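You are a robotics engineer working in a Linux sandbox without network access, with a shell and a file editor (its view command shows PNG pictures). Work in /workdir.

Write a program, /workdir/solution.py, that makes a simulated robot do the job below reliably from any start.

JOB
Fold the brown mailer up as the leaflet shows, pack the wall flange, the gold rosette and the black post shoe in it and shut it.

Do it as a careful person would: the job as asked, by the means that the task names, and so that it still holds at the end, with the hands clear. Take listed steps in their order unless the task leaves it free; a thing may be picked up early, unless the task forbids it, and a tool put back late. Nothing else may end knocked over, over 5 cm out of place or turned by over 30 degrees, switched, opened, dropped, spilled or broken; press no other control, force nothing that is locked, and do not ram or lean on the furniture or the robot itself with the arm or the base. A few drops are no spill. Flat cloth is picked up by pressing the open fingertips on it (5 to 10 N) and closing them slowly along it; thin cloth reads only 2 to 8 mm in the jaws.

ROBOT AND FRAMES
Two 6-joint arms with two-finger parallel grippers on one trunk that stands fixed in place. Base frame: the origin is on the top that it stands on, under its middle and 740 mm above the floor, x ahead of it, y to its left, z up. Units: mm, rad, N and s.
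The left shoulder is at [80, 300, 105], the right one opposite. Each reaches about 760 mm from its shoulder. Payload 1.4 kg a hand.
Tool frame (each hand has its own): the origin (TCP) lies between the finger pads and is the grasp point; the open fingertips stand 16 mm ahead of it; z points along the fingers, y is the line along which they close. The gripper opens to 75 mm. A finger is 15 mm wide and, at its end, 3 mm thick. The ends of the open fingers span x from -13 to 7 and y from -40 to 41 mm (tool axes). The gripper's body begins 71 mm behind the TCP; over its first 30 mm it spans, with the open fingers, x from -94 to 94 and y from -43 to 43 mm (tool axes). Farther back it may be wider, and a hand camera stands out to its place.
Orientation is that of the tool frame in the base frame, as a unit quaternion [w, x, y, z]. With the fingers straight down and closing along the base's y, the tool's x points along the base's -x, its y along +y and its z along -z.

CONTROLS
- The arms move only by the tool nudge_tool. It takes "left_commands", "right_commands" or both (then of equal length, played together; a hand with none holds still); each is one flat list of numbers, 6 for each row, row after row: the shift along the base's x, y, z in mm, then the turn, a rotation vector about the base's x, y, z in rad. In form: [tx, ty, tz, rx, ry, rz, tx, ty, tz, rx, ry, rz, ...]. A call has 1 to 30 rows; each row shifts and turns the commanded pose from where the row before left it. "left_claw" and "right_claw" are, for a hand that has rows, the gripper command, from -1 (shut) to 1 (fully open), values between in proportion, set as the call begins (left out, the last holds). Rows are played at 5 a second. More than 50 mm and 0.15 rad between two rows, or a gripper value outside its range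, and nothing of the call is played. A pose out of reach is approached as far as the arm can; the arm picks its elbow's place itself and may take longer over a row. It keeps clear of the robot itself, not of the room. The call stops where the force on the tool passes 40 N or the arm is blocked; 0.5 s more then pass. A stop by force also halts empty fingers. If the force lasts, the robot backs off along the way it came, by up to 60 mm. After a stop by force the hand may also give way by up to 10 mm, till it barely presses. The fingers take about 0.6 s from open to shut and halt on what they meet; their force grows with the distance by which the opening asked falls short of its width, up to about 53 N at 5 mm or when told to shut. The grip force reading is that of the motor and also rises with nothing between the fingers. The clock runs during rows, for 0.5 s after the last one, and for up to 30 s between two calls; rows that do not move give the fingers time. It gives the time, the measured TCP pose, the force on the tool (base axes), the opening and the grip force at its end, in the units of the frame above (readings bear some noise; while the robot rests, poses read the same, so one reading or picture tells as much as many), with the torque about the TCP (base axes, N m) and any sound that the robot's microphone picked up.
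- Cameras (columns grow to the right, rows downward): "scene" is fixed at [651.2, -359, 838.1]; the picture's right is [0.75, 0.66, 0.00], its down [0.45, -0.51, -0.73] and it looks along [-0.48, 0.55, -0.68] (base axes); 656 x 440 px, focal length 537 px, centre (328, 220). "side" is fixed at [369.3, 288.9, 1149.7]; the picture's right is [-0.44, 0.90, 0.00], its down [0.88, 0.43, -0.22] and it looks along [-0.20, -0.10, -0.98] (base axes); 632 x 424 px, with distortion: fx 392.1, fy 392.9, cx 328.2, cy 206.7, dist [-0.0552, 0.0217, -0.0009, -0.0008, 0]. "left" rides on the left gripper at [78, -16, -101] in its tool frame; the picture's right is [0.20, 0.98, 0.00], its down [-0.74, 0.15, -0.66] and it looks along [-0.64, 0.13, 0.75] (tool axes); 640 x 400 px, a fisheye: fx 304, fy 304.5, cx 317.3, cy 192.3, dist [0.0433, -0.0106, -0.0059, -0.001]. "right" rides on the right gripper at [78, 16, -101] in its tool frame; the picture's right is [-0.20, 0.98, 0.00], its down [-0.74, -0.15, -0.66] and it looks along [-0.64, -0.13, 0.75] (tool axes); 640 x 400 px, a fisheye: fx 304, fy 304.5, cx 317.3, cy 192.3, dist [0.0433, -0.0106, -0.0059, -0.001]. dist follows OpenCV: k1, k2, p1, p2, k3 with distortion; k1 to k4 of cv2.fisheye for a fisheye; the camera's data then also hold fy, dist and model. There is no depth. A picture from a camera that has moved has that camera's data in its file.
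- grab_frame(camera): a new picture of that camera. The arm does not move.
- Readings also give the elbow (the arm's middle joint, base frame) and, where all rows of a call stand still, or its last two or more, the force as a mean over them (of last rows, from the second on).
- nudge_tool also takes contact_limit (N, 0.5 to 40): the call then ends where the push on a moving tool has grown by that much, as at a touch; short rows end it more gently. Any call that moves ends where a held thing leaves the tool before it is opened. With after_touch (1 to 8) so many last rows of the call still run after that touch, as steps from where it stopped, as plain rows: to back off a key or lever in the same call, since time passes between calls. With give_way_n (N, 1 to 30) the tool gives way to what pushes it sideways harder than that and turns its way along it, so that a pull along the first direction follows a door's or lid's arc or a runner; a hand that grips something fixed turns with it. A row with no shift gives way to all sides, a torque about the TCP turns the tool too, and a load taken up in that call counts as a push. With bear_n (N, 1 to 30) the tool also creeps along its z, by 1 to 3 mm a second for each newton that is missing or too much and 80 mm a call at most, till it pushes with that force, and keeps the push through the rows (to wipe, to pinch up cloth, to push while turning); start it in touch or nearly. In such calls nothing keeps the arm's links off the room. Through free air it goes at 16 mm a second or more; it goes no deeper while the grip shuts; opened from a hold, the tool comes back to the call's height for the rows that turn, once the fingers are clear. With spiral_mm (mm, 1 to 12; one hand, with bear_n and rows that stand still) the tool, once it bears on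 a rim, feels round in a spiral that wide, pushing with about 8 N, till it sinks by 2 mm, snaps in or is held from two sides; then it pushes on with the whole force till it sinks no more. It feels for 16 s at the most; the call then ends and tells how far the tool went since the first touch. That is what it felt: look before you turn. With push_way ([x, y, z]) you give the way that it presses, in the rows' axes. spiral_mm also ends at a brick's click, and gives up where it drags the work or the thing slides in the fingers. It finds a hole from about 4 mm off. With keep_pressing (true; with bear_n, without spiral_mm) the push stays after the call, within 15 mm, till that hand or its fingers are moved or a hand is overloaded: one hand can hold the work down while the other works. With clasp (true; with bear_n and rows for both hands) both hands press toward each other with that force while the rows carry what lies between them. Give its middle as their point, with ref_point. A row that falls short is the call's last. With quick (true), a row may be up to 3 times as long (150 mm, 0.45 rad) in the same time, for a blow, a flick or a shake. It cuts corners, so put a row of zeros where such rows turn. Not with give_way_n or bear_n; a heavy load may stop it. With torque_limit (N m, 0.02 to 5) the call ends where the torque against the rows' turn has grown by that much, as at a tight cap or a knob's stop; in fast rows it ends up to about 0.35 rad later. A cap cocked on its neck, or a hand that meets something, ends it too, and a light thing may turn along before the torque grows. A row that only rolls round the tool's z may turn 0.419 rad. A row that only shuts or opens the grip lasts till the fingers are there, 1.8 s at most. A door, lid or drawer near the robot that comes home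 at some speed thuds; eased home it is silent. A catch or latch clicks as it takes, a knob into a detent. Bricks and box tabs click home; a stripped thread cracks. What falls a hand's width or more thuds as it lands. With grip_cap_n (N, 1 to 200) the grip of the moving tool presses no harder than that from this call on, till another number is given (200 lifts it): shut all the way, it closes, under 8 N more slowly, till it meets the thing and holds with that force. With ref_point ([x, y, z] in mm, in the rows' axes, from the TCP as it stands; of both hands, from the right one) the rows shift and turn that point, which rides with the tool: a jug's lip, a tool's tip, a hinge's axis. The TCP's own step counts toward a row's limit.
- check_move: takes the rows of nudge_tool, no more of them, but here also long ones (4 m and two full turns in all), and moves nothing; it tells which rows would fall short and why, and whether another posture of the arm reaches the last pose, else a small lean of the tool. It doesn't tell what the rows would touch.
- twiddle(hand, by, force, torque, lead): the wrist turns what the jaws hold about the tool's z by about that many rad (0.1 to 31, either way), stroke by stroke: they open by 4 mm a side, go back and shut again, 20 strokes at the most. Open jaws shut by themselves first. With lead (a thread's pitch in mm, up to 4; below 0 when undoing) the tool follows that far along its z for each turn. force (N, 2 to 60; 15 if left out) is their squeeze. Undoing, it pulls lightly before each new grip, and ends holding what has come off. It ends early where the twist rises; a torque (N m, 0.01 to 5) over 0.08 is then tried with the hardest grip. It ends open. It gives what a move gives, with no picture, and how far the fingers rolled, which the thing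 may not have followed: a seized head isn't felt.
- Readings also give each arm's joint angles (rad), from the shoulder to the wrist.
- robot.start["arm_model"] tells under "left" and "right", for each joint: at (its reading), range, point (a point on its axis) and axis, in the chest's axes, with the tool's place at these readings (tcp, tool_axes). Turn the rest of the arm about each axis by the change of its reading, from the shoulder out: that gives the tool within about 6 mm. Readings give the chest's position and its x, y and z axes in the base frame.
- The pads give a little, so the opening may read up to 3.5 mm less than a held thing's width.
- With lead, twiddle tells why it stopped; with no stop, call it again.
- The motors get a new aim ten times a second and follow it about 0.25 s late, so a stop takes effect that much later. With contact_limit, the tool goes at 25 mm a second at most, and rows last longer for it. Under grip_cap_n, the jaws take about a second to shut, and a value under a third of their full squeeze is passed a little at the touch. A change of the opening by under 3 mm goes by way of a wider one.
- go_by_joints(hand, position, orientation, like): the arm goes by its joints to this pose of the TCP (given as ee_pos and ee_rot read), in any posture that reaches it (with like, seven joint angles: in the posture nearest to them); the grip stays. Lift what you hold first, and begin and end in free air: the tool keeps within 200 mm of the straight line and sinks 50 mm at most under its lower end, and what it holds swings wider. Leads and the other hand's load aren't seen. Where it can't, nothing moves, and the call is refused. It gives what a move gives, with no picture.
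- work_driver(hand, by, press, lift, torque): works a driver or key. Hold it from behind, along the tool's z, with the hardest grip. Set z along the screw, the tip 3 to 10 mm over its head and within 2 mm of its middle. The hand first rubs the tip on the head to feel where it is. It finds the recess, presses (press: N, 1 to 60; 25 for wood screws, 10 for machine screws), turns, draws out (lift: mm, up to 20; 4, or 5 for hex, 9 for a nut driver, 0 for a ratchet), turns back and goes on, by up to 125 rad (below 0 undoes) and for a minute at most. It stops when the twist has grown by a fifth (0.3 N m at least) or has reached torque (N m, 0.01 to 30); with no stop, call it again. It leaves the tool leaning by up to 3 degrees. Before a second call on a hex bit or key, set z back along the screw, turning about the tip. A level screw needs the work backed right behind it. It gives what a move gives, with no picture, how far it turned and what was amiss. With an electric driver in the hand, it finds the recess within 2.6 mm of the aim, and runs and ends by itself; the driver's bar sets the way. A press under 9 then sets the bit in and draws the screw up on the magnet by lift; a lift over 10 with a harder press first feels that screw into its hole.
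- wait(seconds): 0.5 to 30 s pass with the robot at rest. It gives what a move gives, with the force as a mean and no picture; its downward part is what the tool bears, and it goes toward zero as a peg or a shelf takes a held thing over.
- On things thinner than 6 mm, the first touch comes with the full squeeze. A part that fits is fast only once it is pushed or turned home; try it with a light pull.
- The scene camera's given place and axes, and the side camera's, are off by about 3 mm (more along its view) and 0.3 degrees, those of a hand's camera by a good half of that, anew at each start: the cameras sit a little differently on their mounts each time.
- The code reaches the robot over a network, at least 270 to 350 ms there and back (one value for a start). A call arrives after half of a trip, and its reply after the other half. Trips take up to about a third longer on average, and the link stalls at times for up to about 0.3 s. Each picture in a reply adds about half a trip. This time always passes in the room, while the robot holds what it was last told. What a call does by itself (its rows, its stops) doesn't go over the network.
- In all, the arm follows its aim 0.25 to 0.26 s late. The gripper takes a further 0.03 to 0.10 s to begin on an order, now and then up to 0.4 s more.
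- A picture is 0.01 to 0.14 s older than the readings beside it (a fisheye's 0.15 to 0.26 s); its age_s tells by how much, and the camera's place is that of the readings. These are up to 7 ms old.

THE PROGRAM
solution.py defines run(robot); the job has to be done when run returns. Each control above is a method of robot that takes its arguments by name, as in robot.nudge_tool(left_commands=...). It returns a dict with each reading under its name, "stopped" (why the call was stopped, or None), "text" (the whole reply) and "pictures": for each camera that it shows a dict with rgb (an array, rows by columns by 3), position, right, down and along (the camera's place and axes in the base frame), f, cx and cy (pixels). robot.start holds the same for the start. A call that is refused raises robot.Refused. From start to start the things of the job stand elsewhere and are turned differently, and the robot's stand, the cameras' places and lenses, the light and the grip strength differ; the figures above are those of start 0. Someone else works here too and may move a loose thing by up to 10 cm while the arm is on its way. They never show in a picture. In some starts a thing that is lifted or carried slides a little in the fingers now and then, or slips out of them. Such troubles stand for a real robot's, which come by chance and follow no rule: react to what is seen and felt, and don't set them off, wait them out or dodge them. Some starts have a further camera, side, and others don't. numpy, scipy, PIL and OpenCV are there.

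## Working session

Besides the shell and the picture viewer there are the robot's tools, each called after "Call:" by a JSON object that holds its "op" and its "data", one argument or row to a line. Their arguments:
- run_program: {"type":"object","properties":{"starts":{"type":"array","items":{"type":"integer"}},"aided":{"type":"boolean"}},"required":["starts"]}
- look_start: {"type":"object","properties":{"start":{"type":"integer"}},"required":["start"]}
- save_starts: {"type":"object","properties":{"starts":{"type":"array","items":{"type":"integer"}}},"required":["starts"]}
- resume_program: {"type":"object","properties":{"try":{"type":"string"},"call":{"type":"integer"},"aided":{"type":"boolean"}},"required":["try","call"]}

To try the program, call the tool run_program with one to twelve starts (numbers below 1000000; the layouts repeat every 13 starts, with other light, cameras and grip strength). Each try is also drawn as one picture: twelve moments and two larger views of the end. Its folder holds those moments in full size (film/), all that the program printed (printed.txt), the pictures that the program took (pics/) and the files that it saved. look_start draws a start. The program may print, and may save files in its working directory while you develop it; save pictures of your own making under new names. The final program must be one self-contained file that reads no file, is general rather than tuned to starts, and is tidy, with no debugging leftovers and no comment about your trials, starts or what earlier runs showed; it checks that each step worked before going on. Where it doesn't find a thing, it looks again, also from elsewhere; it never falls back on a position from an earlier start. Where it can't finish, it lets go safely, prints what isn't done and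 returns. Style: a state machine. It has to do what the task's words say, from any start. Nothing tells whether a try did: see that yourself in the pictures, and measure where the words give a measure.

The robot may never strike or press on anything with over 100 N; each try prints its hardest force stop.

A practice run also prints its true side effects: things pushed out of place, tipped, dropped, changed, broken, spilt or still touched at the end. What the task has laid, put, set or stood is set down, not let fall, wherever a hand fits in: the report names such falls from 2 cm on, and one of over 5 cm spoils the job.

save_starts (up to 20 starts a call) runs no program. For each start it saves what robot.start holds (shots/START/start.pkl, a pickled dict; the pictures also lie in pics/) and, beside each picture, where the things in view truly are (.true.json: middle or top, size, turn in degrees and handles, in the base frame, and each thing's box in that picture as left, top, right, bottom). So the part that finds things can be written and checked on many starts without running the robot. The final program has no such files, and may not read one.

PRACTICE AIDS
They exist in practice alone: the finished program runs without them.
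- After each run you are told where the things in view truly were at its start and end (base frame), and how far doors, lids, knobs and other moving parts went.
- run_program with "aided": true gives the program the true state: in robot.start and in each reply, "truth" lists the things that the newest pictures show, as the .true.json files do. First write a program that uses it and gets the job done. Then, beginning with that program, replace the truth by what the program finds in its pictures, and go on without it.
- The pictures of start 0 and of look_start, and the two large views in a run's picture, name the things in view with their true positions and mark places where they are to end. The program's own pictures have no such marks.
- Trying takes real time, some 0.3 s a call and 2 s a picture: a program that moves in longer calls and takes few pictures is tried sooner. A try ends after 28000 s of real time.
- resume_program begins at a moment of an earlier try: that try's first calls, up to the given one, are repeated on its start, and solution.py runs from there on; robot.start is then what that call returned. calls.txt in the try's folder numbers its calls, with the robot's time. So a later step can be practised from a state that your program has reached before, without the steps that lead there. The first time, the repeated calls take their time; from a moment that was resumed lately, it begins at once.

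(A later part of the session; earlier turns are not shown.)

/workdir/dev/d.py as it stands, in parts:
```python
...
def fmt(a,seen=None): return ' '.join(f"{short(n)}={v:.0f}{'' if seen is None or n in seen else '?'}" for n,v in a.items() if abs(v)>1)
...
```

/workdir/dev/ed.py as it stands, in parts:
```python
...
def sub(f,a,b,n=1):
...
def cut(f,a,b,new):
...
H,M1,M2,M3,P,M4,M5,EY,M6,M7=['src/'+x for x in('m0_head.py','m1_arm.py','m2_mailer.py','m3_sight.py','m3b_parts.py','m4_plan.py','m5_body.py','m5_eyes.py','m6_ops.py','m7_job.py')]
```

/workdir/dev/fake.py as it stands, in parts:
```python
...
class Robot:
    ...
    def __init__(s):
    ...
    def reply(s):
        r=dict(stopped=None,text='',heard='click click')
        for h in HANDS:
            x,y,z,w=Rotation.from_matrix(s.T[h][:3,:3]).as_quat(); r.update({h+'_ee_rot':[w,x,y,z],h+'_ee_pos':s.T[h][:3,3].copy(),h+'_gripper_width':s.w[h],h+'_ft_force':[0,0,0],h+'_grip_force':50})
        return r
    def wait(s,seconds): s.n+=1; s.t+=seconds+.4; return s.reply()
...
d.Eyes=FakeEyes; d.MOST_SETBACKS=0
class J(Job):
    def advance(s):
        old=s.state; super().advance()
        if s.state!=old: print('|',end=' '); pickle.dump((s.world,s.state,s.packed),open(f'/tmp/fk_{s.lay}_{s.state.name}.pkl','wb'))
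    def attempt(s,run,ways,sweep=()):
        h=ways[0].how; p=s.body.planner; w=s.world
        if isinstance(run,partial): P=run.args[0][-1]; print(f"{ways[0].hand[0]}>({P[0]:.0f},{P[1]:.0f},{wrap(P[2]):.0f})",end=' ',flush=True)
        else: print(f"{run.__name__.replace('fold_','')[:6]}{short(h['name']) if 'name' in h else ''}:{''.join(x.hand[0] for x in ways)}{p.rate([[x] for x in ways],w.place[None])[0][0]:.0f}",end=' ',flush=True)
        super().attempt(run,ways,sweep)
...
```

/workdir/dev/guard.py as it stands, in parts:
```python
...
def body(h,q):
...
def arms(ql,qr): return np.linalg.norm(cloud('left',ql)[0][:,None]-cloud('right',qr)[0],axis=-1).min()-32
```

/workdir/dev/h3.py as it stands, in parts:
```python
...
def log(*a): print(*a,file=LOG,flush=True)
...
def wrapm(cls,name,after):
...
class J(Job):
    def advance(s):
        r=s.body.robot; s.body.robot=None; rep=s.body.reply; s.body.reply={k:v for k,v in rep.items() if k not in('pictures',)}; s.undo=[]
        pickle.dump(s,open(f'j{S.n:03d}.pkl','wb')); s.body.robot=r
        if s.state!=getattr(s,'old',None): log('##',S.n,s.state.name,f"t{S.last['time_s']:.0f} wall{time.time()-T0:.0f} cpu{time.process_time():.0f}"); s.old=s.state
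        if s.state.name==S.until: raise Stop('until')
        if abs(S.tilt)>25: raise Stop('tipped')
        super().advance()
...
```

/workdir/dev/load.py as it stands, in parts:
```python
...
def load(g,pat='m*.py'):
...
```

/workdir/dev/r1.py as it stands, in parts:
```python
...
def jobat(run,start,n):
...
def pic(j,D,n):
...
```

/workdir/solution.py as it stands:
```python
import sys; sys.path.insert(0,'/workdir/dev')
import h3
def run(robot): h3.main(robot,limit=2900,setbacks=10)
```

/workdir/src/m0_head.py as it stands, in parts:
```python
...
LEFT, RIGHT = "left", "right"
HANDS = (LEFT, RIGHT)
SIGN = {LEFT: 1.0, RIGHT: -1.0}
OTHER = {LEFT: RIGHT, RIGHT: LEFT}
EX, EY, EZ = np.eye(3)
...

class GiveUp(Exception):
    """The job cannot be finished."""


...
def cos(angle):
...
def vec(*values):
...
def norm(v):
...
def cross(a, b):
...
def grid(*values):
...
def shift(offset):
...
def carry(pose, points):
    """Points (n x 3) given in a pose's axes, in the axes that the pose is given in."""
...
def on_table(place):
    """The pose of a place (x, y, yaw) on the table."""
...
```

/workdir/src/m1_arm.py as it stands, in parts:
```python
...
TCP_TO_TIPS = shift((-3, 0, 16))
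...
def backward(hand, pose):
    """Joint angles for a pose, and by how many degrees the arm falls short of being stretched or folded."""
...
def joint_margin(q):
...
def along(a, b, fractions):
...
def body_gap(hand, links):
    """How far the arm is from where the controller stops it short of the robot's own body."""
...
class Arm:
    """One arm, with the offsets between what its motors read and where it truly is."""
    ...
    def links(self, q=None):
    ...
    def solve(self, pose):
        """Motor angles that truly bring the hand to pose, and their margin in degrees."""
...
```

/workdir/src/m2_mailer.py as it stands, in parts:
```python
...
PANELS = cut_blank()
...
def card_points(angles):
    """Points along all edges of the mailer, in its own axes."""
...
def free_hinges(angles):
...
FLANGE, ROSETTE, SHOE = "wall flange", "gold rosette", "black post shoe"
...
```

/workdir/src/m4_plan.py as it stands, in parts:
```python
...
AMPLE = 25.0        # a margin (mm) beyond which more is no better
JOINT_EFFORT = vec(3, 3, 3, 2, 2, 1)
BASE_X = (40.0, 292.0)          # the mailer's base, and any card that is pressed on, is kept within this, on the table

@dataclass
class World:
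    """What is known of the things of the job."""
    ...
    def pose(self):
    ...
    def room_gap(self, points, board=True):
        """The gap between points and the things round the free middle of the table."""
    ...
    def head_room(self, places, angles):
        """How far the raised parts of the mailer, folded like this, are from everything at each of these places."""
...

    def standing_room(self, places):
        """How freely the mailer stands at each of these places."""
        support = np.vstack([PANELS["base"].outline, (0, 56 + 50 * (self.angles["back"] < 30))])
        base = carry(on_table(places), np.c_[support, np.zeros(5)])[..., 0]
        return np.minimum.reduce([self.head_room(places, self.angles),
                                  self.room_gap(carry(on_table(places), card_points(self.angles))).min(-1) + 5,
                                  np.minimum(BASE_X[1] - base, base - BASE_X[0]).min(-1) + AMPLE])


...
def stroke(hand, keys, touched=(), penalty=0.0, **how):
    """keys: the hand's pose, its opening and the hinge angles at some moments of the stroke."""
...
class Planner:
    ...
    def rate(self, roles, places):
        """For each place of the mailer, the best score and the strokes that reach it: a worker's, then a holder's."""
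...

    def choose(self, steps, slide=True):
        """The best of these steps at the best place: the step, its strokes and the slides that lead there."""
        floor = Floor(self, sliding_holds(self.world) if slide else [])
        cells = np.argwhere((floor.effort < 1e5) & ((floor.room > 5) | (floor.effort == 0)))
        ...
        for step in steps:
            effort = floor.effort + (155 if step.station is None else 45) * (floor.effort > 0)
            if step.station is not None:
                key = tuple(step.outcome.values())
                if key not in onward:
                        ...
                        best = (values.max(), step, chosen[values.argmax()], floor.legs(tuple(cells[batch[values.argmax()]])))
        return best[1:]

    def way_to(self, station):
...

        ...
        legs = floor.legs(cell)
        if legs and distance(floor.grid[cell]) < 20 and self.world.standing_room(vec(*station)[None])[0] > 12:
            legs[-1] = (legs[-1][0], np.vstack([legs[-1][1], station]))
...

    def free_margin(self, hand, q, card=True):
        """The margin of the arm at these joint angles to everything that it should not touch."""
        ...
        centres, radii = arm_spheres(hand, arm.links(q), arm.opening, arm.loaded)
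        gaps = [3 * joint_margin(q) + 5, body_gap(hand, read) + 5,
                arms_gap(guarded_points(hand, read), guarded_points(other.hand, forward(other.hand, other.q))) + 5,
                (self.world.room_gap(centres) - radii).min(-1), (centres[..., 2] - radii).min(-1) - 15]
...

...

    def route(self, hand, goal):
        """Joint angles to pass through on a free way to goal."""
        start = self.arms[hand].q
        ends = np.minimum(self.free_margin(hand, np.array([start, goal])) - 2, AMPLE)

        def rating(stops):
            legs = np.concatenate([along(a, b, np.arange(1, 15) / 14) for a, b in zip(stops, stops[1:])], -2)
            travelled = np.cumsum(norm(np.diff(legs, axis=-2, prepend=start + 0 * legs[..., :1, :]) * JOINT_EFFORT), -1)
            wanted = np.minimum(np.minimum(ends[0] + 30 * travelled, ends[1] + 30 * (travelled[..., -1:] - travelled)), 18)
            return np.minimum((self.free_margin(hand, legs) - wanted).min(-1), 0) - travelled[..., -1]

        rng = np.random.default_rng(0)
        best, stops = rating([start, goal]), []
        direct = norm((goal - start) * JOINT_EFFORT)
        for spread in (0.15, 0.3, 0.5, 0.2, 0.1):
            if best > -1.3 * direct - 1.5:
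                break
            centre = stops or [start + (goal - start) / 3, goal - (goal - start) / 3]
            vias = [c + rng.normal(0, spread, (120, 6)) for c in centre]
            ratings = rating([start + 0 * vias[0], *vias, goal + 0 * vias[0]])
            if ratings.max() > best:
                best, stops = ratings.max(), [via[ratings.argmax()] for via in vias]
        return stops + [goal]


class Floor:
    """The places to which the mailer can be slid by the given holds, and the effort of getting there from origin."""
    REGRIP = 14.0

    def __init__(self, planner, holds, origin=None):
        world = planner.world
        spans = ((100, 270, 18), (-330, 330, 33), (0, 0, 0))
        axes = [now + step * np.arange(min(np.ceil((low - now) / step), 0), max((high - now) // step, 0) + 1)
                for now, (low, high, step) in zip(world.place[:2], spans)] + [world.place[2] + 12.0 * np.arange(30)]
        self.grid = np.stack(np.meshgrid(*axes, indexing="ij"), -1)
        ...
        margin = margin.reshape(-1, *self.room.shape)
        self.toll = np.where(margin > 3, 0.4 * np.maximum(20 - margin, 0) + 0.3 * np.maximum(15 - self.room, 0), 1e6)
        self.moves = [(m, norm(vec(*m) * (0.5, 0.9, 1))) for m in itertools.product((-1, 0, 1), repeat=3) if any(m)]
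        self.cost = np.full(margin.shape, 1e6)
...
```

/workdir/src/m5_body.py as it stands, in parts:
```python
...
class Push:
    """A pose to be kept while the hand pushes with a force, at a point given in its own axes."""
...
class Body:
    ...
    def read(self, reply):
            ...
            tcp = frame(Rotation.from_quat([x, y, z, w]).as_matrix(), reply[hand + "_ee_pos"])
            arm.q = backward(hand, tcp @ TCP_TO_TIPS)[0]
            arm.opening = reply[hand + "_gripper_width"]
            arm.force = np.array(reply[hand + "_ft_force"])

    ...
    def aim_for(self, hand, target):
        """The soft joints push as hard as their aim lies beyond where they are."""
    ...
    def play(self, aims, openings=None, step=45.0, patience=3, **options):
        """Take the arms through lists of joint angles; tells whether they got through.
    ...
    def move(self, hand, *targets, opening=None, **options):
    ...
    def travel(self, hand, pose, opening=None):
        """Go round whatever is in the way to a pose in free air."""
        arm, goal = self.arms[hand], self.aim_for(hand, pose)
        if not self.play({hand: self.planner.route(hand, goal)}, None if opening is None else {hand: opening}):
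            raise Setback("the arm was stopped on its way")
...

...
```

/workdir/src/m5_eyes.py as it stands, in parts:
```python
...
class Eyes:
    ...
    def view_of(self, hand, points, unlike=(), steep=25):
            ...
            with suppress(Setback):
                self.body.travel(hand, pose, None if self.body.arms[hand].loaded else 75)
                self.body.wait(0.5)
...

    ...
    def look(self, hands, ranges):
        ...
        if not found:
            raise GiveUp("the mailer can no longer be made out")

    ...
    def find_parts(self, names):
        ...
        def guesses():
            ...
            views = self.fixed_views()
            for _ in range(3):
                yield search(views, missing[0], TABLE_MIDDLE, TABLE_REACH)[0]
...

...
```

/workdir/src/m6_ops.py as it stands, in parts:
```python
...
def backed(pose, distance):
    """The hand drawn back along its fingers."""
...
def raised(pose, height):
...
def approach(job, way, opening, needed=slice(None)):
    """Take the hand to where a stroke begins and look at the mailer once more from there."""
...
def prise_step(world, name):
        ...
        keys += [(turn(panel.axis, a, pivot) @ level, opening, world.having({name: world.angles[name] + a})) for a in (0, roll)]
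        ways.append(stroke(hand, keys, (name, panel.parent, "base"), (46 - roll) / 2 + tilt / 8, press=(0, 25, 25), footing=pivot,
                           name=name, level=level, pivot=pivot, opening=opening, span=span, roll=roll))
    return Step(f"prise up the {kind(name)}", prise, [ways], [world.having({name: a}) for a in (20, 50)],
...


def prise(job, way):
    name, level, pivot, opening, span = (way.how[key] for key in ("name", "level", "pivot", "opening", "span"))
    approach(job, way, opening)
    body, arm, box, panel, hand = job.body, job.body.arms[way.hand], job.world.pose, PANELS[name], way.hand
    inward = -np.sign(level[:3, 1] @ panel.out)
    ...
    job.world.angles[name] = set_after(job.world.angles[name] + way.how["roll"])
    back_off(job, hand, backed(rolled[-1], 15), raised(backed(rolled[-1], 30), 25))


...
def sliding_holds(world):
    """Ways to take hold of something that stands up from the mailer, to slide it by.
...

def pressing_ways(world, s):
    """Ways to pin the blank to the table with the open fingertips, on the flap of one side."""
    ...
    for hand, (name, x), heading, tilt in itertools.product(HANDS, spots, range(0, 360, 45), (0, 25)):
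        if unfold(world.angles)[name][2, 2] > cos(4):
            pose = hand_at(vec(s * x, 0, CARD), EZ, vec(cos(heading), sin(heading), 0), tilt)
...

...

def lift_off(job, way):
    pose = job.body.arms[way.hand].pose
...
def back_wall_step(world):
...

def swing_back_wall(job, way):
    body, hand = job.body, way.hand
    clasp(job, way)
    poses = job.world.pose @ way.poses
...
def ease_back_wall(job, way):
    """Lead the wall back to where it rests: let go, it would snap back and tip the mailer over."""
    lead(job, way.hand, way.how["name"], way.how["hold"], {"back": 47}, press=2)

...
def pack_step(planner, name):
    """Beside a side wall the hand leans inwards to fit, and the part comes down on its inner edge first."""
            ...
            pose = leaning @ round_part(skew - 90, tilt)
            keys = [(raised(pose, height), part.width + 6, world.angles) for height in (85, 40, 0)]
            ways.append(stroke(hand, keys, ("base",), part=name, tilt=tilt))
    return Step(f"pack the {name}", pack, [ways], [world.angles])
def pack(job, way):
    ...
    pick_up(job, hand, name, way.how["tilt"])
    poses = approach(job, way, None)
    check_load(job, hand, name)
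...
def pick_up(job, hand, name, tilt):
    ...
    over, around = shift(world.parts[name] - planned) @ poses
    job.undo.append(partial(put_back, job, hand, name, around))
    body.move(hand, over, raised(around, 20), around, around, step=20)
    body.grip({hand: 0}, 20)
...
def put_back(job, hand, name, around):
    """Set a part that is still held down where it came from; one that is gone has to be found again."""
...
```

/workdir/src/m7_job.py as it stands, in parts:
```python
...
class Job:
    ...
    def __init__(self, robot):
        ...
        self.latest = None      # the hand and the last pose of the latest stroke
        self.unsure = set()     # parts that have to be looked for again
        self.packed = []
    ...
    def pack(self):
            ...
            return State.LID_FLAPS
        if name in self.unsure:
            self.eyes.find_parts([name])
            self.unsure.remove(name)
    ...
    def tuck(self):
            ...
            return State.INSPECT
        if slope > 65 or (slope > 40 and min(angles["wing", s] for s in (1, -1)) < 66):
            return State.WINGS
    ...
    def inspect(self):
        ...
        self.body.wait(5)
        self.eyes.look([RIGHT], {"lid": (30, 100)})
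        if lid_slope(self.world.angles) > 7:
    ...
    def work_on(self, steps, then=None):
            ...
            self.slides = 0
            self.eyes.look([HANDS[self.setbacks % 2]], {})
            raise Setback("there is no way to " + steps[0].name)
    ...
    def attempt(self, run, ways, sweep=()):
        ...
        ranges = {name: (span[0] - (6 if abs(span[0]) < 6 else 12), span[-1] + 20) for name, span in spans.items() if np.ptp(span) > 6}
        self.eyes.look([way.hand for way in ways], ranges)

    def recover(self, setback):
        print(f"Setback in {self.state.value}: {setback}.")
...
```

```bash
cd /workdir; cat dev/ed.py; cp -r src bak/0010; cat > dev/e1.py <<'E'
from ed import *
sub(M4,'''        gaps = [3 * joint_margin(q) + 5, body_gap(hand, read) + 5,
''','''        outreach = SIGN[hand] * cross(read.points[4] - read.points[0], read.axes[1])[..., 2] * SIGN[hand]
        gaps = [3 * joint_margin(q) + 5, body_gap(hand, read) + 5, outreach - 60, 75 - np.abs(np.degrees(q[..., 4]) - 90) + 18,
''')
cut(M4,'    def route(self','class Floor','''    def route(self, hand, goal):
        """Joint angles to pass through on a short, free way to goal."""
        start = self.arms[hand].q
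        ends = np.minimum(self.free_margin(hand, np.array([start, goal])) - 2, AMPLE)

        def rating(stops):
            legs = np.concatenate([along(a, b, np.arange(1, 15) / 14) for a, b in zip(stops, stops[1:])], -2)
            travelled = np.cumsum(norm(np.diff(legs, axis=-2, prepend=start + 0 * legs[..., :1, :]) * JOINT_EFFORT), -1)
            wanted = np.minimum(np.minimum(ends[0] + 30 * travelled, ends[1] + 30 * (travelled[..., -1:] - travelled)), 18)
            lack = np.maximum(wanted - self.free_margin(hand, legs), 0).max(-1)
            return -lack * np.minimum(0.3 + lack / 10, 1.5) - travelled[..., -1]

        rng = np.random.default_rng(0)
        best, stops = rating([start, goal]), []
        direct = norm((goal - start) * JOINT_EFFORT)
        for spread in (0.12, 0.25, 0.4, 0.2, 0.15, 0.1, 0.1, 0.06):
            if best > -1.2 * direct - 1.2:
                break
            centre = stops or [start + (goal - start) / 3, goal - (goal - start) / 3]
            together = rng.normal(0, 0.8 * spread, (120, 6))
            vias = [c + together + rng.normal(0, 0.6 * spread, (120, 6)) for c in centre]
            ratings = rating([start + 0 * vias[0], *vias, goal + 0 * vias[0]])
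            if ratings.max() > best:
                best, stops = ratings.max(), [via[ratings.argmax()] for via in vias]
        return stops + [goal]


''')
sub(M5,'''            arm.q = backward(hand, tcp @ TCP_TO_TIPS)[0]
''','''            finer, joints = backward(hand, tcp @ TCP_TO_TIPS)[0], np.delete(reply[hand + "_joint angles"], 2)
            arm.q = finer if norm(finer - joints) < 0.05 else joints
''')
E
./R dev/e1.py; sed -i "s/h+'_grip_force':50})/h+'_grip_force':50,h+'_joint angles':np.insert(backward(h,s.T[h]@TCP_TO_TIPS)[0],2,0)})/" dev/fake.py
cat > dev/q1.py <<'E'
from r1 import *
for n,k in ((575,578),(601,603)):
    j,D=jobat(81,9106,n); j.body.arms[RIGHT].q=jobat(81,9106,601)[0].body.arms[RIGHT].q; v=pic(j,D,k); a=j.body.arms[LEFT]; a.loaded=True; a.opening=52; P=j.body.planner
    st=pack_step(P,FLANGE); w=P.rate(st.roles,j.world.place[None])[1][0][0]; goal=j.body.aim_for(LEFT,j.world.pose@w.poses[0])
    print(np.degrees(a.q),np.degrees(goal),j.world.free_x,P.free_margin(LEFT,np.array([a.q,goal])))
    t=time.time(); R=P.route(LEFT,goal); print(time.time()-t)
    Q=np.vstack([along(x,y,np.arange(1,5)/4) for x,y in zip([a.q]+R,R)])
    for q,m in zip(Q,P.free_margin(LEFT,Q)): T=a.links(q).pose; print(np.degrees(q).round(),T[:3,3].round(),(-T[:3,2]).round(2),round(m))
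    Q=along(a.q,goal,np.arange(1,15)/14); print(P.free_margin(LEFT,Q).round(),P.free_margin(LEFT,Q,False).round())
E
./R dev/q1.py
```

```text
import os; os.chdir('/workdir')
def sub(f,a,b,n=1):
    s=open(f).read(); assert s.count(a)>=1,(f,a); assert n==0 or s.count(a)==n,(f,a,s.count(a)); open(f,'w').write(s.replace(a,b))
def cut(f,a,b,new):
    s=open(f).read(); i=s.index(a); j=s.index(b,i) if b else len(s); open(f,'w').write(s[:i]+new+s[j:])
H,M1,M2,M3,P,M4,M5,EY,M6,M7=['src/'+x for x in('m0_head.py','m1_arm.py','m2_mailer.py','m3_sight.py','m3b_parts.py','m4_plan.py','m5_body.py','m5_eyes.py','m6_ops.py','m7_job.py')]
[-85.5   4.1 111.7  37.2 118.2  43.1] [ 69.5   6.4 105.8  39.4 119.6  66.3] (-190.0, 436.0) [24.4 -4.1]
2.8591370582580566
[-58.  -1. 108.  38. 116.  37.] [206. 661. 132.] [ 0.1 -0.7  0.7] 47
[-30.  -6. 105.  38. 114.  31.] [358. 548. 186.] [-0.3 -0.7  0.7] 47
[ -3. -12. 102.  38. 111.  25.] [431. 374. 241.] [-0.7 -0.4  0.6] 47
[ 25. -17.  99.  39. 109.  19.] [408. 191. 295.] [-0.9  0.   0.5] 47
[ 38. -18.  98.  43. 113.  24.] [366. 130. 296.] [-0.9  0.2  0.5] 47
[ 51. -19.  97.  47. 117.  30.] [314.  81. 297.] [-0.8  0.3  0.5] 30
[ 64. -21.  97.  51. 121.  36.] [257.  46. 299.] [-0.8  0.4  0.5] 29
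[ 77. -22.  96.  55. 126.  41.] [198.  24. 302.] [-0.7  0.5  0.5] 47
[ 75. -15.  98.  51. 124.  47.] [210.  -7. 258.] [-0.7  0.4  0.6] 42
[ 73.  -8. 101.  47. 123.  54.] [223. -31. 209.] [-0.7  0.4  0.6] 30
[ 71.  -1. 103.  43. 121.  60.] [235. -46. 157.] [-0.7  0.3  0.7] 8
[ 69.   6. 106.  39. 120.  66.] [245. -54. 102.] [-0.6  0.2  0.8] -4
[ 27.  47.  47.  47.  47.  47.  28.  15.  14.   3. -24. -30. -22.  -4.] [27. 47. 47. 47. 47. 47. 28. 15. 14. 27. 47. 47. 47. 47.]
[-108.8   16.7   95.7   59.    50.9  -74.8] [ 70.1   6.3 105.8  39.8 120.   67.1] (-190.0, 436.0) [21.1 -1.9]
2.2849831581115723
[-96.  19.  92.  56.  66. -61.] [ 54. 701.  61.] [-0.4 -0.2  0.9] 6
[-82.  22.  89.  53.  82. -48.] [103. 716.  56.] [-0.2 -0.2  0.9] 17
[-69.  25.  86.  50.  97. -34.] [164. 725.  61.] [-0.  -0.3  0.9] 24
[-56.  28.  83.  47. 113. -20.] [235. 723.  74.] [ 0.1 -0.5  0.8] 37
[-40.  21.  79.  41. 109. -13.] [381. 671. 158.] [-0.2 -0.6  0.7] 47
[-24.  13.  75.  35. 105.  -6.] [493. 562. 260.] [-0.6 -0.6  0.5] 47
[ -9.   6.  71.  29. 102.   2.] [543. 415. 373.] [-0.9 -0.3  0.3] 47
[ 7. -1. 67. 23. 98.  9.] [517. 265. 491.] [-1. -0. -0.] 47
[ 23.   1.  77.  27. 104.  23.] [507. 139. 382.] [-1.   0.1  0.2] 47
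[ 39.   3.  86.  31. 109.  38.] [445.  33. 278.] [-0.8  0.2  0.5] -7
[ 54.   4.  96.  36. 115.  53.] [349. -35. 183.] [-0.7  0.3  0.6] -19
[ 70.   6. 106.  40. 120.  67.] [242. -55. 102.] [-0.6  0.2  0.8] -2
[ 18.  34.  33.  33.  33.  34.  35.  27.  24.  -5. -11. -26. -23.  -2.] [18. 34. 33. 33. 33. 34. 35. 27. 24. 34. 46. 47. 47. 47.]
```

```bash
cd /workdir; cat > dev/e1.py <<'E'
from ed import *
sub(M4,"SIGN[hand] * cross(read.points[4] - read.points[0], read.axes[1])[..., 2] * SIGN[hand]","cross(read.points[4] - read.points[0], read.axes[1])[..., 2]")
sub(M4,"outreach - 60, 75 - np.abs(np.degrees(q[..., 4]) - 90) + 18,","outreach - 60, 93 - np.abs(np.degrees(q[..., 4]) - 90),")
sub(M4,'''        start = self.arms[hand].q
        ends =''','''        arm, start = self.arms[hand], self.arms[hand].q
        ends =''')
cut(M4,'''        rng = np.random.default_rng(0)
        best, stops = rating([start, goal]), []''','class Floor','''        def exits(q, other):
            """Joint angles near one end of the way: with the hand drawn up, back or in, or the whole arm lifted."""
            links = arm.links(q)
            back, inward = -links.pose[:3, 2], -cross(links.axes[1], EZ)
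            offsets = [far * way / norm(way) for way in (EZ, back, EZ + back, EZ + inward) for far in (50, 120)]
            near, margin = arm.solve(shift(offsets) @ links.pose)
            lifts = [vec(0, -up, -up * fold, up * fold, 0, 0) for up in (0.15, 0.3, 0.5) for fold in (0, 0.7)]
            return np.vstack([near[margin > 0], q + lifts, q + (other - q) / 3])

        rng = np.random.default_rng(0)
        best, stops = rating([start, goal]), []
        direct = norm((goal - start) * JOINT_EFFORT)
        for spread in (0, 0.12, 0.25, 0.15, 0.08, 0.15, 0.08):
            if best > -1.2 * direct - 1.2:
                break
            if spread:
                centre = stops or [start + (goal - start) / 3, goal - (goal - start) / 3]
                vias = [c + rng.normal(0, spread, (120, 6)) * (rng.random((120, 1)) < 0.7) for c in centre]
            else:
                vias = np.array(list(itertools.product(exits(start, goal), exits(goal, start)))).swapaxes(0, 1)
            ratings = rating([start + 0 * vias[0], *vias, goal + 0 * vias[0]])
            if ratings.max() > best:
                best, stops = ratings.max(), [via[ratings.argmax()] for via in vias]
        return stops + [goal]


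''')
sub(M6,'''            keys = [(raised(pose, height), part.width + 6, world.angles) for height in (85, 40, 0)]
''','''            keys = [(shift(offset) @ pose, part.width + 6, world.angles) for offset in ((0, -0.7 * (y + 15), 90), 40 * EZ, 0 * EZ)]
''')
E
./R dev/e1.py; ./R dev/q1.py
```

```text
[-85.5   4.1 111.7  37.2 118.2  43.1] [ 73.6   4.9 105.9  43.  121.5  70.6] (-190.0, 436.0) [24.4 21.1]
0.7655665874481201
[-72.   4. 111.  38. 119.  45.] [107. 681.  82.] [ 0.3 -0.5  0.8] 31
[-59.   4. 111.  38. 119.  48.] [193. 659.  85.] [ 0.2 -0.6  0.8] 47
[-46.   4. 110.  39. 119.  50.] [271. 618.  88.] [ 0.1 -0.6  0.8] 47
[-32.   4. 110.  39. 119.  52.] [338. 560.  91.] [-0.1 -0.6  0.8] 47
[ -6.  -3. 104.  45. 120.  57.] [422. 405. 163.] [-0.4 -0.6  0.7] 47
[ 21. -10.  98.  51. 120.  61.] [415. 233. 234.] [-0.7 -0.3  0.6] 37
[ 47. -17.  92.  57. 121.  66.] [325.  98. 301.] [-0.8  0.1  0.6] 44
[ 74. -24.  86.  63. 122.  71.] [192.  37. 361.] [-0.7  0.5  0.5] 37
[ 74. -17.  91.  58. 122.  71.] [204.  -4. 305.] [-0.7  0.5  0.6] 22
[ 74.  -9.  96.  53. 122.  71.] [213. -33. 242.] [-0.7  0.4  0.6] 38
[ 74.  -2. 101.  48. 122.  71.] [218. -49. 175.] [-0.7  0.3  0.7] 28
[ 74.   5. 106.  43. 122.  71.] [220. -54. 107.] [-0.6  0.2  0.8] 21
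[ 28.  47.  47.  47.  47.  47.  32.  21.  24. -10. -18. -30. -35.  21.] [28. 47. 47. 47. 47. 47. 32. 21. 24. 39. 47. 47. 47. 47.]
[-108.8   16.7   95.7   59.    50.9  -74.8] [ 74.3   5.  105.8  43.5 121.9  71.4] (-190.0, 436.0) [21.1 23.3]
0.49583864212036133
[-94.  16.  97.  58.  57. -63.] [ 98. 677.  73.] [-0.5 -0.2  0.8] 18
[-78.  15.  97.  56.  63. -50.] [180. 650.  71.] [-0.5 -0.1  0.9] 34
[-63.  14.  98.  55.  69. -38.] [253. 607.  70.] [-0.4 -0.   0.9] 34
[-48.  13.  99.  54.  75. -26.] [315. 550.  71.] [-0.4 -0.   0.9] 35
[-17.   4.  96.  56.  86.  -2.] [396. 402. 139.] [-0.4 -0.1  0.9] 47
[13. -5. 92. 59. 98. 23.] [395. 235. 210.] [-0.6 -0.   0.8] 47
[ 44. -15.  89.  61. 110.  47.] [313.  99. 284.] [-0.7  0.2  0.7] 31
[ 74. -24.  86.  64. 122.  71.] [189.  36. 360.] [-0.7  0.5  0.5] 36
[ 74. -17.  91.  59. 122.  71.] [201.  -4. 304.] [-0.7  0.5  0.6] 19
[ 74.  -9.  96.  54. 122.  71.] [210. -33. 242.] [-0.7  0.4  0.6] 36
[ 74.  -2. 101.  49. 122.  71.] [215. -50. 175.] [-0.7  0.3  0.7] 30
[ 74.   5. 106.  44. 122.  71.] [217. -54. 107.] [-0.6  0.2  0.8] 23
[ 18.  34.  34.  34.  35.  36.  38.  35.  35. -10.   1. -37. -30.  23.] [18. 34. 34. 34. 35. 36. 38. 35. 35. 46. 47. 47. 47. 47.]
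```

```bash
cd /workdir; cat > dev/e1.py <<'E'
from ed import *
cut(M4,'    def standing_room','@dataclass\nclass Stroke','''    def footing(self, places):
        """How far the base is inside the part of the table that is known to be there, at each of these places."""
        support = np.vstack([PANELS["base"].outline, (0, 56 + 50 * (self.angles["back"] < 30))])
        x = carry(on_table(places), np.c_[support, np.zeros(5)])[..., 0]
        return np.minimum(BASE_X[1] - x, x - BASE_X[0]).min(-1)

    def standing_room(self, places):
        """How freely the mailer stands at each of these places. With its back wall up, it must not overhang at all."""
        return np.minimum.reduce([self.head_room(places, self.angles),
                                  self.room_gap(carry(on_table(places), card_points(self.angles))).min(-1) + 5,
                                  self.footing(places) + (AMPLE if self.angles["back"] < 30 else 10)])


''')
sub(M4,'''            if step.station is not None:
                key =''','''            effort = effort + 400 * (self.world.angles["back"] > 30) * (self.world.footing(floor.grid) < -10)
            if step.station is not None:
                key =''')
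sub(M6,'''    swing_back_wall(job, way)
    job.body.wait(7)
''','''    """The crease takes more set the longer it is held, and needs all of it to carry the lid."""
    swing_back_wall(job, way)
    job.body.move(way.hand, Push(job.world.pose @ way.poses[-1], -18 * EZ), step=15)
    job.body.wait(28)
''')
sub(M6,'{"back": 47}, press=2','{"back": 49}, press=2')
sub(M6,'''        ways.append(stroke(hand, keys, (name, panel.parent, "base"), (46 - roll) / 2 + tilt / 8, press=(0, 25, 25), footing=pivot,
''','''        keys.append((raised(backed(keys[-1][0], 20), 25), opening, world.angles))
        ways.append(stroke(hand, keys, (name, panel.parent, "base"), (46 - roll) / 2 + tilt / 8, press=(0, 25, 25, 0), footing=pivot,
''')
sub(M6,'''    approach(job, way, opening)
    body, arm, box,''','''    approach(job, way, opening, slice(-1))
    body, arm, box,''')
sub(M6,"backed(rolled[-1], 15), raised(backed(rolled[-1], 30), 25))","backed(rolled[-1], 12), raised(backed(rolled[-1], 20), 25))")
# a held part is never let go in the air
sub(M5,'''        if not self.play({hand: self.planner.route(hand, goal)}, None if opening is None else {hand: opening}):''',
'''        if not self.play({hand: self.planner.route(hand, goal)}, None if opening is None or arm.loaded else {hand: opening}):''')
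sub(EY,"None if self.body.arms[hand].loaded else 75","75")
sub(M6,"poses = approach(job, way, None)","poses = approach(job, way, 75)")
sub(M6,'''    job.undo.append(partial(put_back, job, hand, name, around))
''','''    job.put_back = partial(put_back, job, hand, name, around)
    job.undo.append(job.put_back)
''')
sub(M7,'''        if name in self.unsure:
            self.eyes.find_parts''','''        if any(arm.loaded for arm in self.body.arms.values()):
            self.put_back()
        elif name in self.unsure:
            self.eyes.find_parts''')
sub(M7,'''        self.unsure = set()''','''        self.put_back = None    # returns the part last picked up to its place
        self.unsure = set()''')
# tipped back
sub(H,'''class GiveUp''','''class Unseen(Setback):
    """The mailer cannot be made out as it is expected to stand."""


class GiveUp''')
sub(EY,'''raise GiveUp("the mailer can no longer be made out")''','''raise Unseen("the mailer cannot be made out")''')
sub(M6,'''def lift_off(job, way):''','''def right_mailer(job, way):
    """Bring a mailer that may have tipped over backwards down again by a side flap, and hold it till it is at rest."""
    body, pose = job.body, job.world.pose @ way.poses[-1]
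    body.travel(way.hand, raised(pose, 110), 50)
    body.move(way.hand, raised(pose, 40), Push(pose, -8 * EZ), step=8)
    body.wait(2)
    body.move(way.hand, pose, raised(pose, 15), raised(pose, 60), step=8)


def lift_off(job, way):''')
sub(M7,'''        self.eyes.look([way.hand for way in ways], ranges)

''','''        self.look([way.hand for way in ways], ranges)

    def look(self, hands, ranges):
        """If the mailer is not seen at once, it may have tipped back, or its flaps may stand otherwise than expected."""
        world = self.world
        for tries in range(3):
            with suppress(Unseen):
                return self.eyes.look(hands, ranges)
            ranges = {name: (world.angles[name] - 45, world.angles[name] + 45) for name in free_hinges(world.angles)} | ranges
            hands = [OTHER[hands[0]]]
            if 10 < world.angles["back"] < 70:
                flaps = [way for s in (1, -1) for way in pressing_ways(world, s, 35)]
                for way in self.body.planner.rate([flaps], world.place[None])[1][0] or ():
                    with suppress(Setback):
                        right_mailer(self, way)
        raise GiveUp("the mailer can no longer be made out")

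''')
sub(M7,"for tries in range(3):","for _ in range(3):")
sub(M7,'self.eyes.look([RIGHT], {"lid"','self.look([RIGHT], {"lid"')
sub(M7,'self.eyes.look([HANDS[self.setbacks % 2]], {})','self.look([HANDS[self.setbacks % 2]], {})')
sub(M6,'def pressing_ways(world, s):','def pressing_ways(world, s, steepest=4):')
sub(M6,'[name][2, 2] > cos(4):','[name][2, 2] > cos(steepest):')
sub(M7,'''        if slope > 65 or''','''        if self.world.footing(self.world.place) < -50:
            raise GiveUp("the mailer has come too near the table's edge")
        if slope > 65 or''')
E
./R dev/e1.py
python3 - <<'E'
s=open('/workdir/dev/h3.py').read()
s=s.replace("s.undo=[]\n","s.undo=[]\n",1).replace("if abs(S.tilt)>25","if 30<abs(S.tilt)")
s=s.replace("class J(Job):","""def _rt(s,r,hand,goal):
    q=[s.arms[hand].q]+r; m=s.free_margin(hand,np.vstack([q[0]]+[along(a,b,np.arange(1,31)/30) for a,b in zip(q,q[1:])]))
    if m.min()<min(0,m[0]-4,m[-1]-4): log('!! ROUTE',S.n,hand,f'{m[0]:.0f} {m.min():.0f} {m[-1]:.0f}')
wrapm(Planner,'route',_rt)
class J(Job):""")
open('/workdir/dev/h3.py','w').write(s)
s=open('/workdir/dev/fake.py').read()
s=s.replace("class J(Job):","""def _rt(s,hand,goal,old=Planner.route):
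    r=old(s,hand,goal); q=[s.arms[hand].q]+r; m=s.free_margin(hand,np.vstack([q[0]]+[along(a,b,np.arange(1,31)/30) for a,b in zip(q,q[1:])]))
    if m.min()<min(0,m[0]-4,m[-1]-4): print('[ROUTE',hand[0],f'{m[0]:.0f} {m.min():.0f} {m[-1]:.0f}]',end=' ')
    return r
Planner.route=_rt
class J(Job):""")
open('/workdir/dev/fake.py','w').write(s)
E
(timeout 500 ./R dev/fake.py 6 > /tmp/f6.txt 2>&1 &); cat > dev/q2.py <<'E'
from d import *
w,st,pk=pickle.load(open('/tmp/fk_8_BACK_WALL.pkl','rb')); print(w.place,w.board[:3,3],w.board[:2,1],w.parts,fmt(w.angles))
arms={h:Arm(h) for h in HANDS}; P=Planner(arms,w); step=back_wall_step(w)
G=grid(range(90,200,6),range(-150,260,15),range(-130,-49,4))
sr=w.standing_room(G); hr=np.min([w.head_room(G,a) for a in step.sweep],0); ok=(sr>0)&(hr>0); G,sr,hr=G[ok],sr[ok],hr[ok]
sc,ch=P.rate(step.roles,G); v=np.minimum(np.minimum(sc,hr+10),sr+10)
for i in np.argsort(-v)[:14]: print(G[i],round(sc[i]),round(sr[i]),round(hr[i]),ch[i][0].hand,ch[i][0].how['name'])
print((v>5).sum())
E
./R dev/q2.py
```

```text
[100.  43. -76.] [ 266.3 -207.3   -0. ] [0.2 1. ] {'wall flange': array([ 252., -291.,   15.]), 'gold rosette': array([ 266., -207.,   15.]), 'black post shoe': array([ 281., -124.,   15.])} front=93 RFe=-20 RBe=91 LFe=-20 LBe=91
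[ 132.  180. -110.] 11 2 2 left ('back ear', 1)
[ 126.  180. -118.] 11 9 9 left ('back ear', 1)
[ 132.  180. -114.] 11 7 10 left ('back ear', 1)
[ 126.  180. -114.] 11 4 4 left ('back ear', 1)
[ 120.  180. -118.] 11 5 5 left ('back ear', 1)
[ 132.  180. -118.] 11 11 14 left ('back ear', 1)
[ 138.  180. -114.] 11 2 15 left ('back ear', 1)
[ 132.  180. -122.] 11 16 17 left ('back ear', 1)
[120.  60. -78.] 11 4 31 left ('back ear', 1)
[ 138.  180. -118.] 11 6 19 left ('back ear', 1)
[ 126.  180. -122.] 11 11 12 left ('back ear', 1)
[ 132.  180. -126.] 11 14 21 left ('back ear', 1)
[ 138.  180. -122.] 11 11 19 left ('back ear', 1)
[ 138.  180. -126.] 11 18 24 left ('back ear', 1)
99
```

```bash
cd /workdir; cat > dev/e1.py <<'E'
from ed import *
sub(M4,'''    def __init__(self, planner, holds, origin=None):
        world = planner.world
        spans = ((100, 270, 18), (-330, 330, 33), (0, 0, 0))
''','''    def __init__(self, planner, holds, origin=None, mesh=1.0):
        world = planner.world
        spans = ((100, 270, 18 * mesh), (-330, 330, 33 * mesh))
''')
sub(M4,"[world.place[2] + 12.0 * np.arange(30)]","[world.place[2] + np.arange(0, 360, 12 * mesh)]")
sub(M4,"self.moves = [(m, norm(vec(*m) * (0.5, 0.9, 1)))","self.moves = [(m, mesh * norm(vec(*m) * (0.5, 0.9, 1)))")
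sub(M4,"0.4 * np.maximum(20 - margin, 0) + 0.3 * np.maximum(15 - self.room, 0), 1e6)","mesh * (0.4 * np.maximum(20 - margin, 0) + 0.3 * np.maximum(15 - self.room, 0)), 1e6)")
sub(M4,'''    def choose(self, steps, slide=True):''','''    def choose(self, steps, slide=True, mesh=1.0):''')
sub(M4,"floor = Floor(self, sliding_holds(self.world) if slide else [])","floor = Floor(self, sliding_holds(self.world) if slide else [], mesh=mesh)")
sub(M4,'''        return best[1:]
''','''        return self.choose(steps, slide, 0.5) if best[1] is None and floor.holds and mesh == 1 else best[1:]
''')
E
./R dev/e1.py; time FROM=BACK_WALL timeout 500 ./R dev/fake.py 8; cat /tmp/f6.txt
```

```text
8 [ 136.  109. -100.] | l>(118,43,-82) raise_RBe:r11 | r>(190,76,-106) | l>(208,142,-106) front_RFe:rl22 front_RFe:rl11 priseLi:l19 l>(190,43,-118) front_LFe:lr21 front_LFe:lr13 r>(190,241,-82) priseRi:l20 | r>(208,76,-106) roll_i:rl6 r>(190,-23,-106) roll_i:lr15 | l>(208,43,-94) | pack:r14 pack:r20 pack:r19 | lid_fltuck:rl11 lid_flRw:rl10 l>(154,-56,-106) lid_flLw:lr9 | r>(154,-23,-94) bring_Rw:rl19 | tuck_i:rl11 | | The mailer is folded, packed and shut.
   calls 420 sim 949s cpu 88s
6 [136. 138.  83.] | | prisefront:r25 creasefront:r15 r>(172,105,-25) creasefront:l21 priseRBe:l22 l>(190,39,35) creaseRBe:l22 l>(118,-27,-85) priseLBe:r27 creaseLBe:l19 creaseLBe:r19 | raise_RBe:r10 | l>(208,6,-85) | front_LFe:lr13 front_LFe:lr13 priseRi:r16 l>(208,39,-109) front_RFe:rl22 front_RFe:rl12 priseLi:l19 | l>(226,39,-85) roll_i:rl15 roll_i:lr10 | l>(208,6,-85) | pack:l19 pack:l13 pack:l19 | lid_fltuck:rl11 lid_flRw:rl9 lid_flLw:lr9 | bring_Rw:rl19 | tuck_i:lr25 | | The mailer is folded, packed and shut.
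   calls 481 sim 1129s cpu 100s
real	1m28.352s
user	1m21.307s
sys	0m5.695s
```

```bash
cd /workdir; sed -i 's/distance(floor.grid\[cell\]) < 20/distance(floor.grid[cell]) < 28/' src/m4_plan.py; sed -i 's/limit=2900/limit=2700/' solution.py; FROM=STATION TO=EARS timeout 500 ./R dev/fake.py 6
```

```text
6 [136. 138.  83.] | l>(225,0,-90) | pack:l20 pack:l19 pack:l19 | lid_fltuck:rl9 lid_flRw:rl9 lid_flLw:lr9 | bring_Rw:rl23 | tuck_i:lr25 | | Traceback (most recent call last):
  File "/workdir/dev/fake.py", line 69, in <module>
    for a in sys.argv[1:]: go(int(a))
                           ~~^^^^^^^^
  File "/workdir/dev/fake.py", line 65, in go
    while j.state!=State[stop] and j.setbacks<1: j.advance()
                                                 ~~~~~~~~~^^
  File "/workdir/dev/fake.py", line 48, in advance
    old=s.state; super().advance()
                 ~~~~~~~~~~~~~~~^^
  File "/workdir/src/m7_job.py", line 58, in advance
    self.state = getattr(self, self.state.name.lower())()
                 ~~~~~~~^^^^^^^^^^^^^^^^^^^^^^^^^^^^^^^
AttributeError: 'J' object has no attribute 'done'
```

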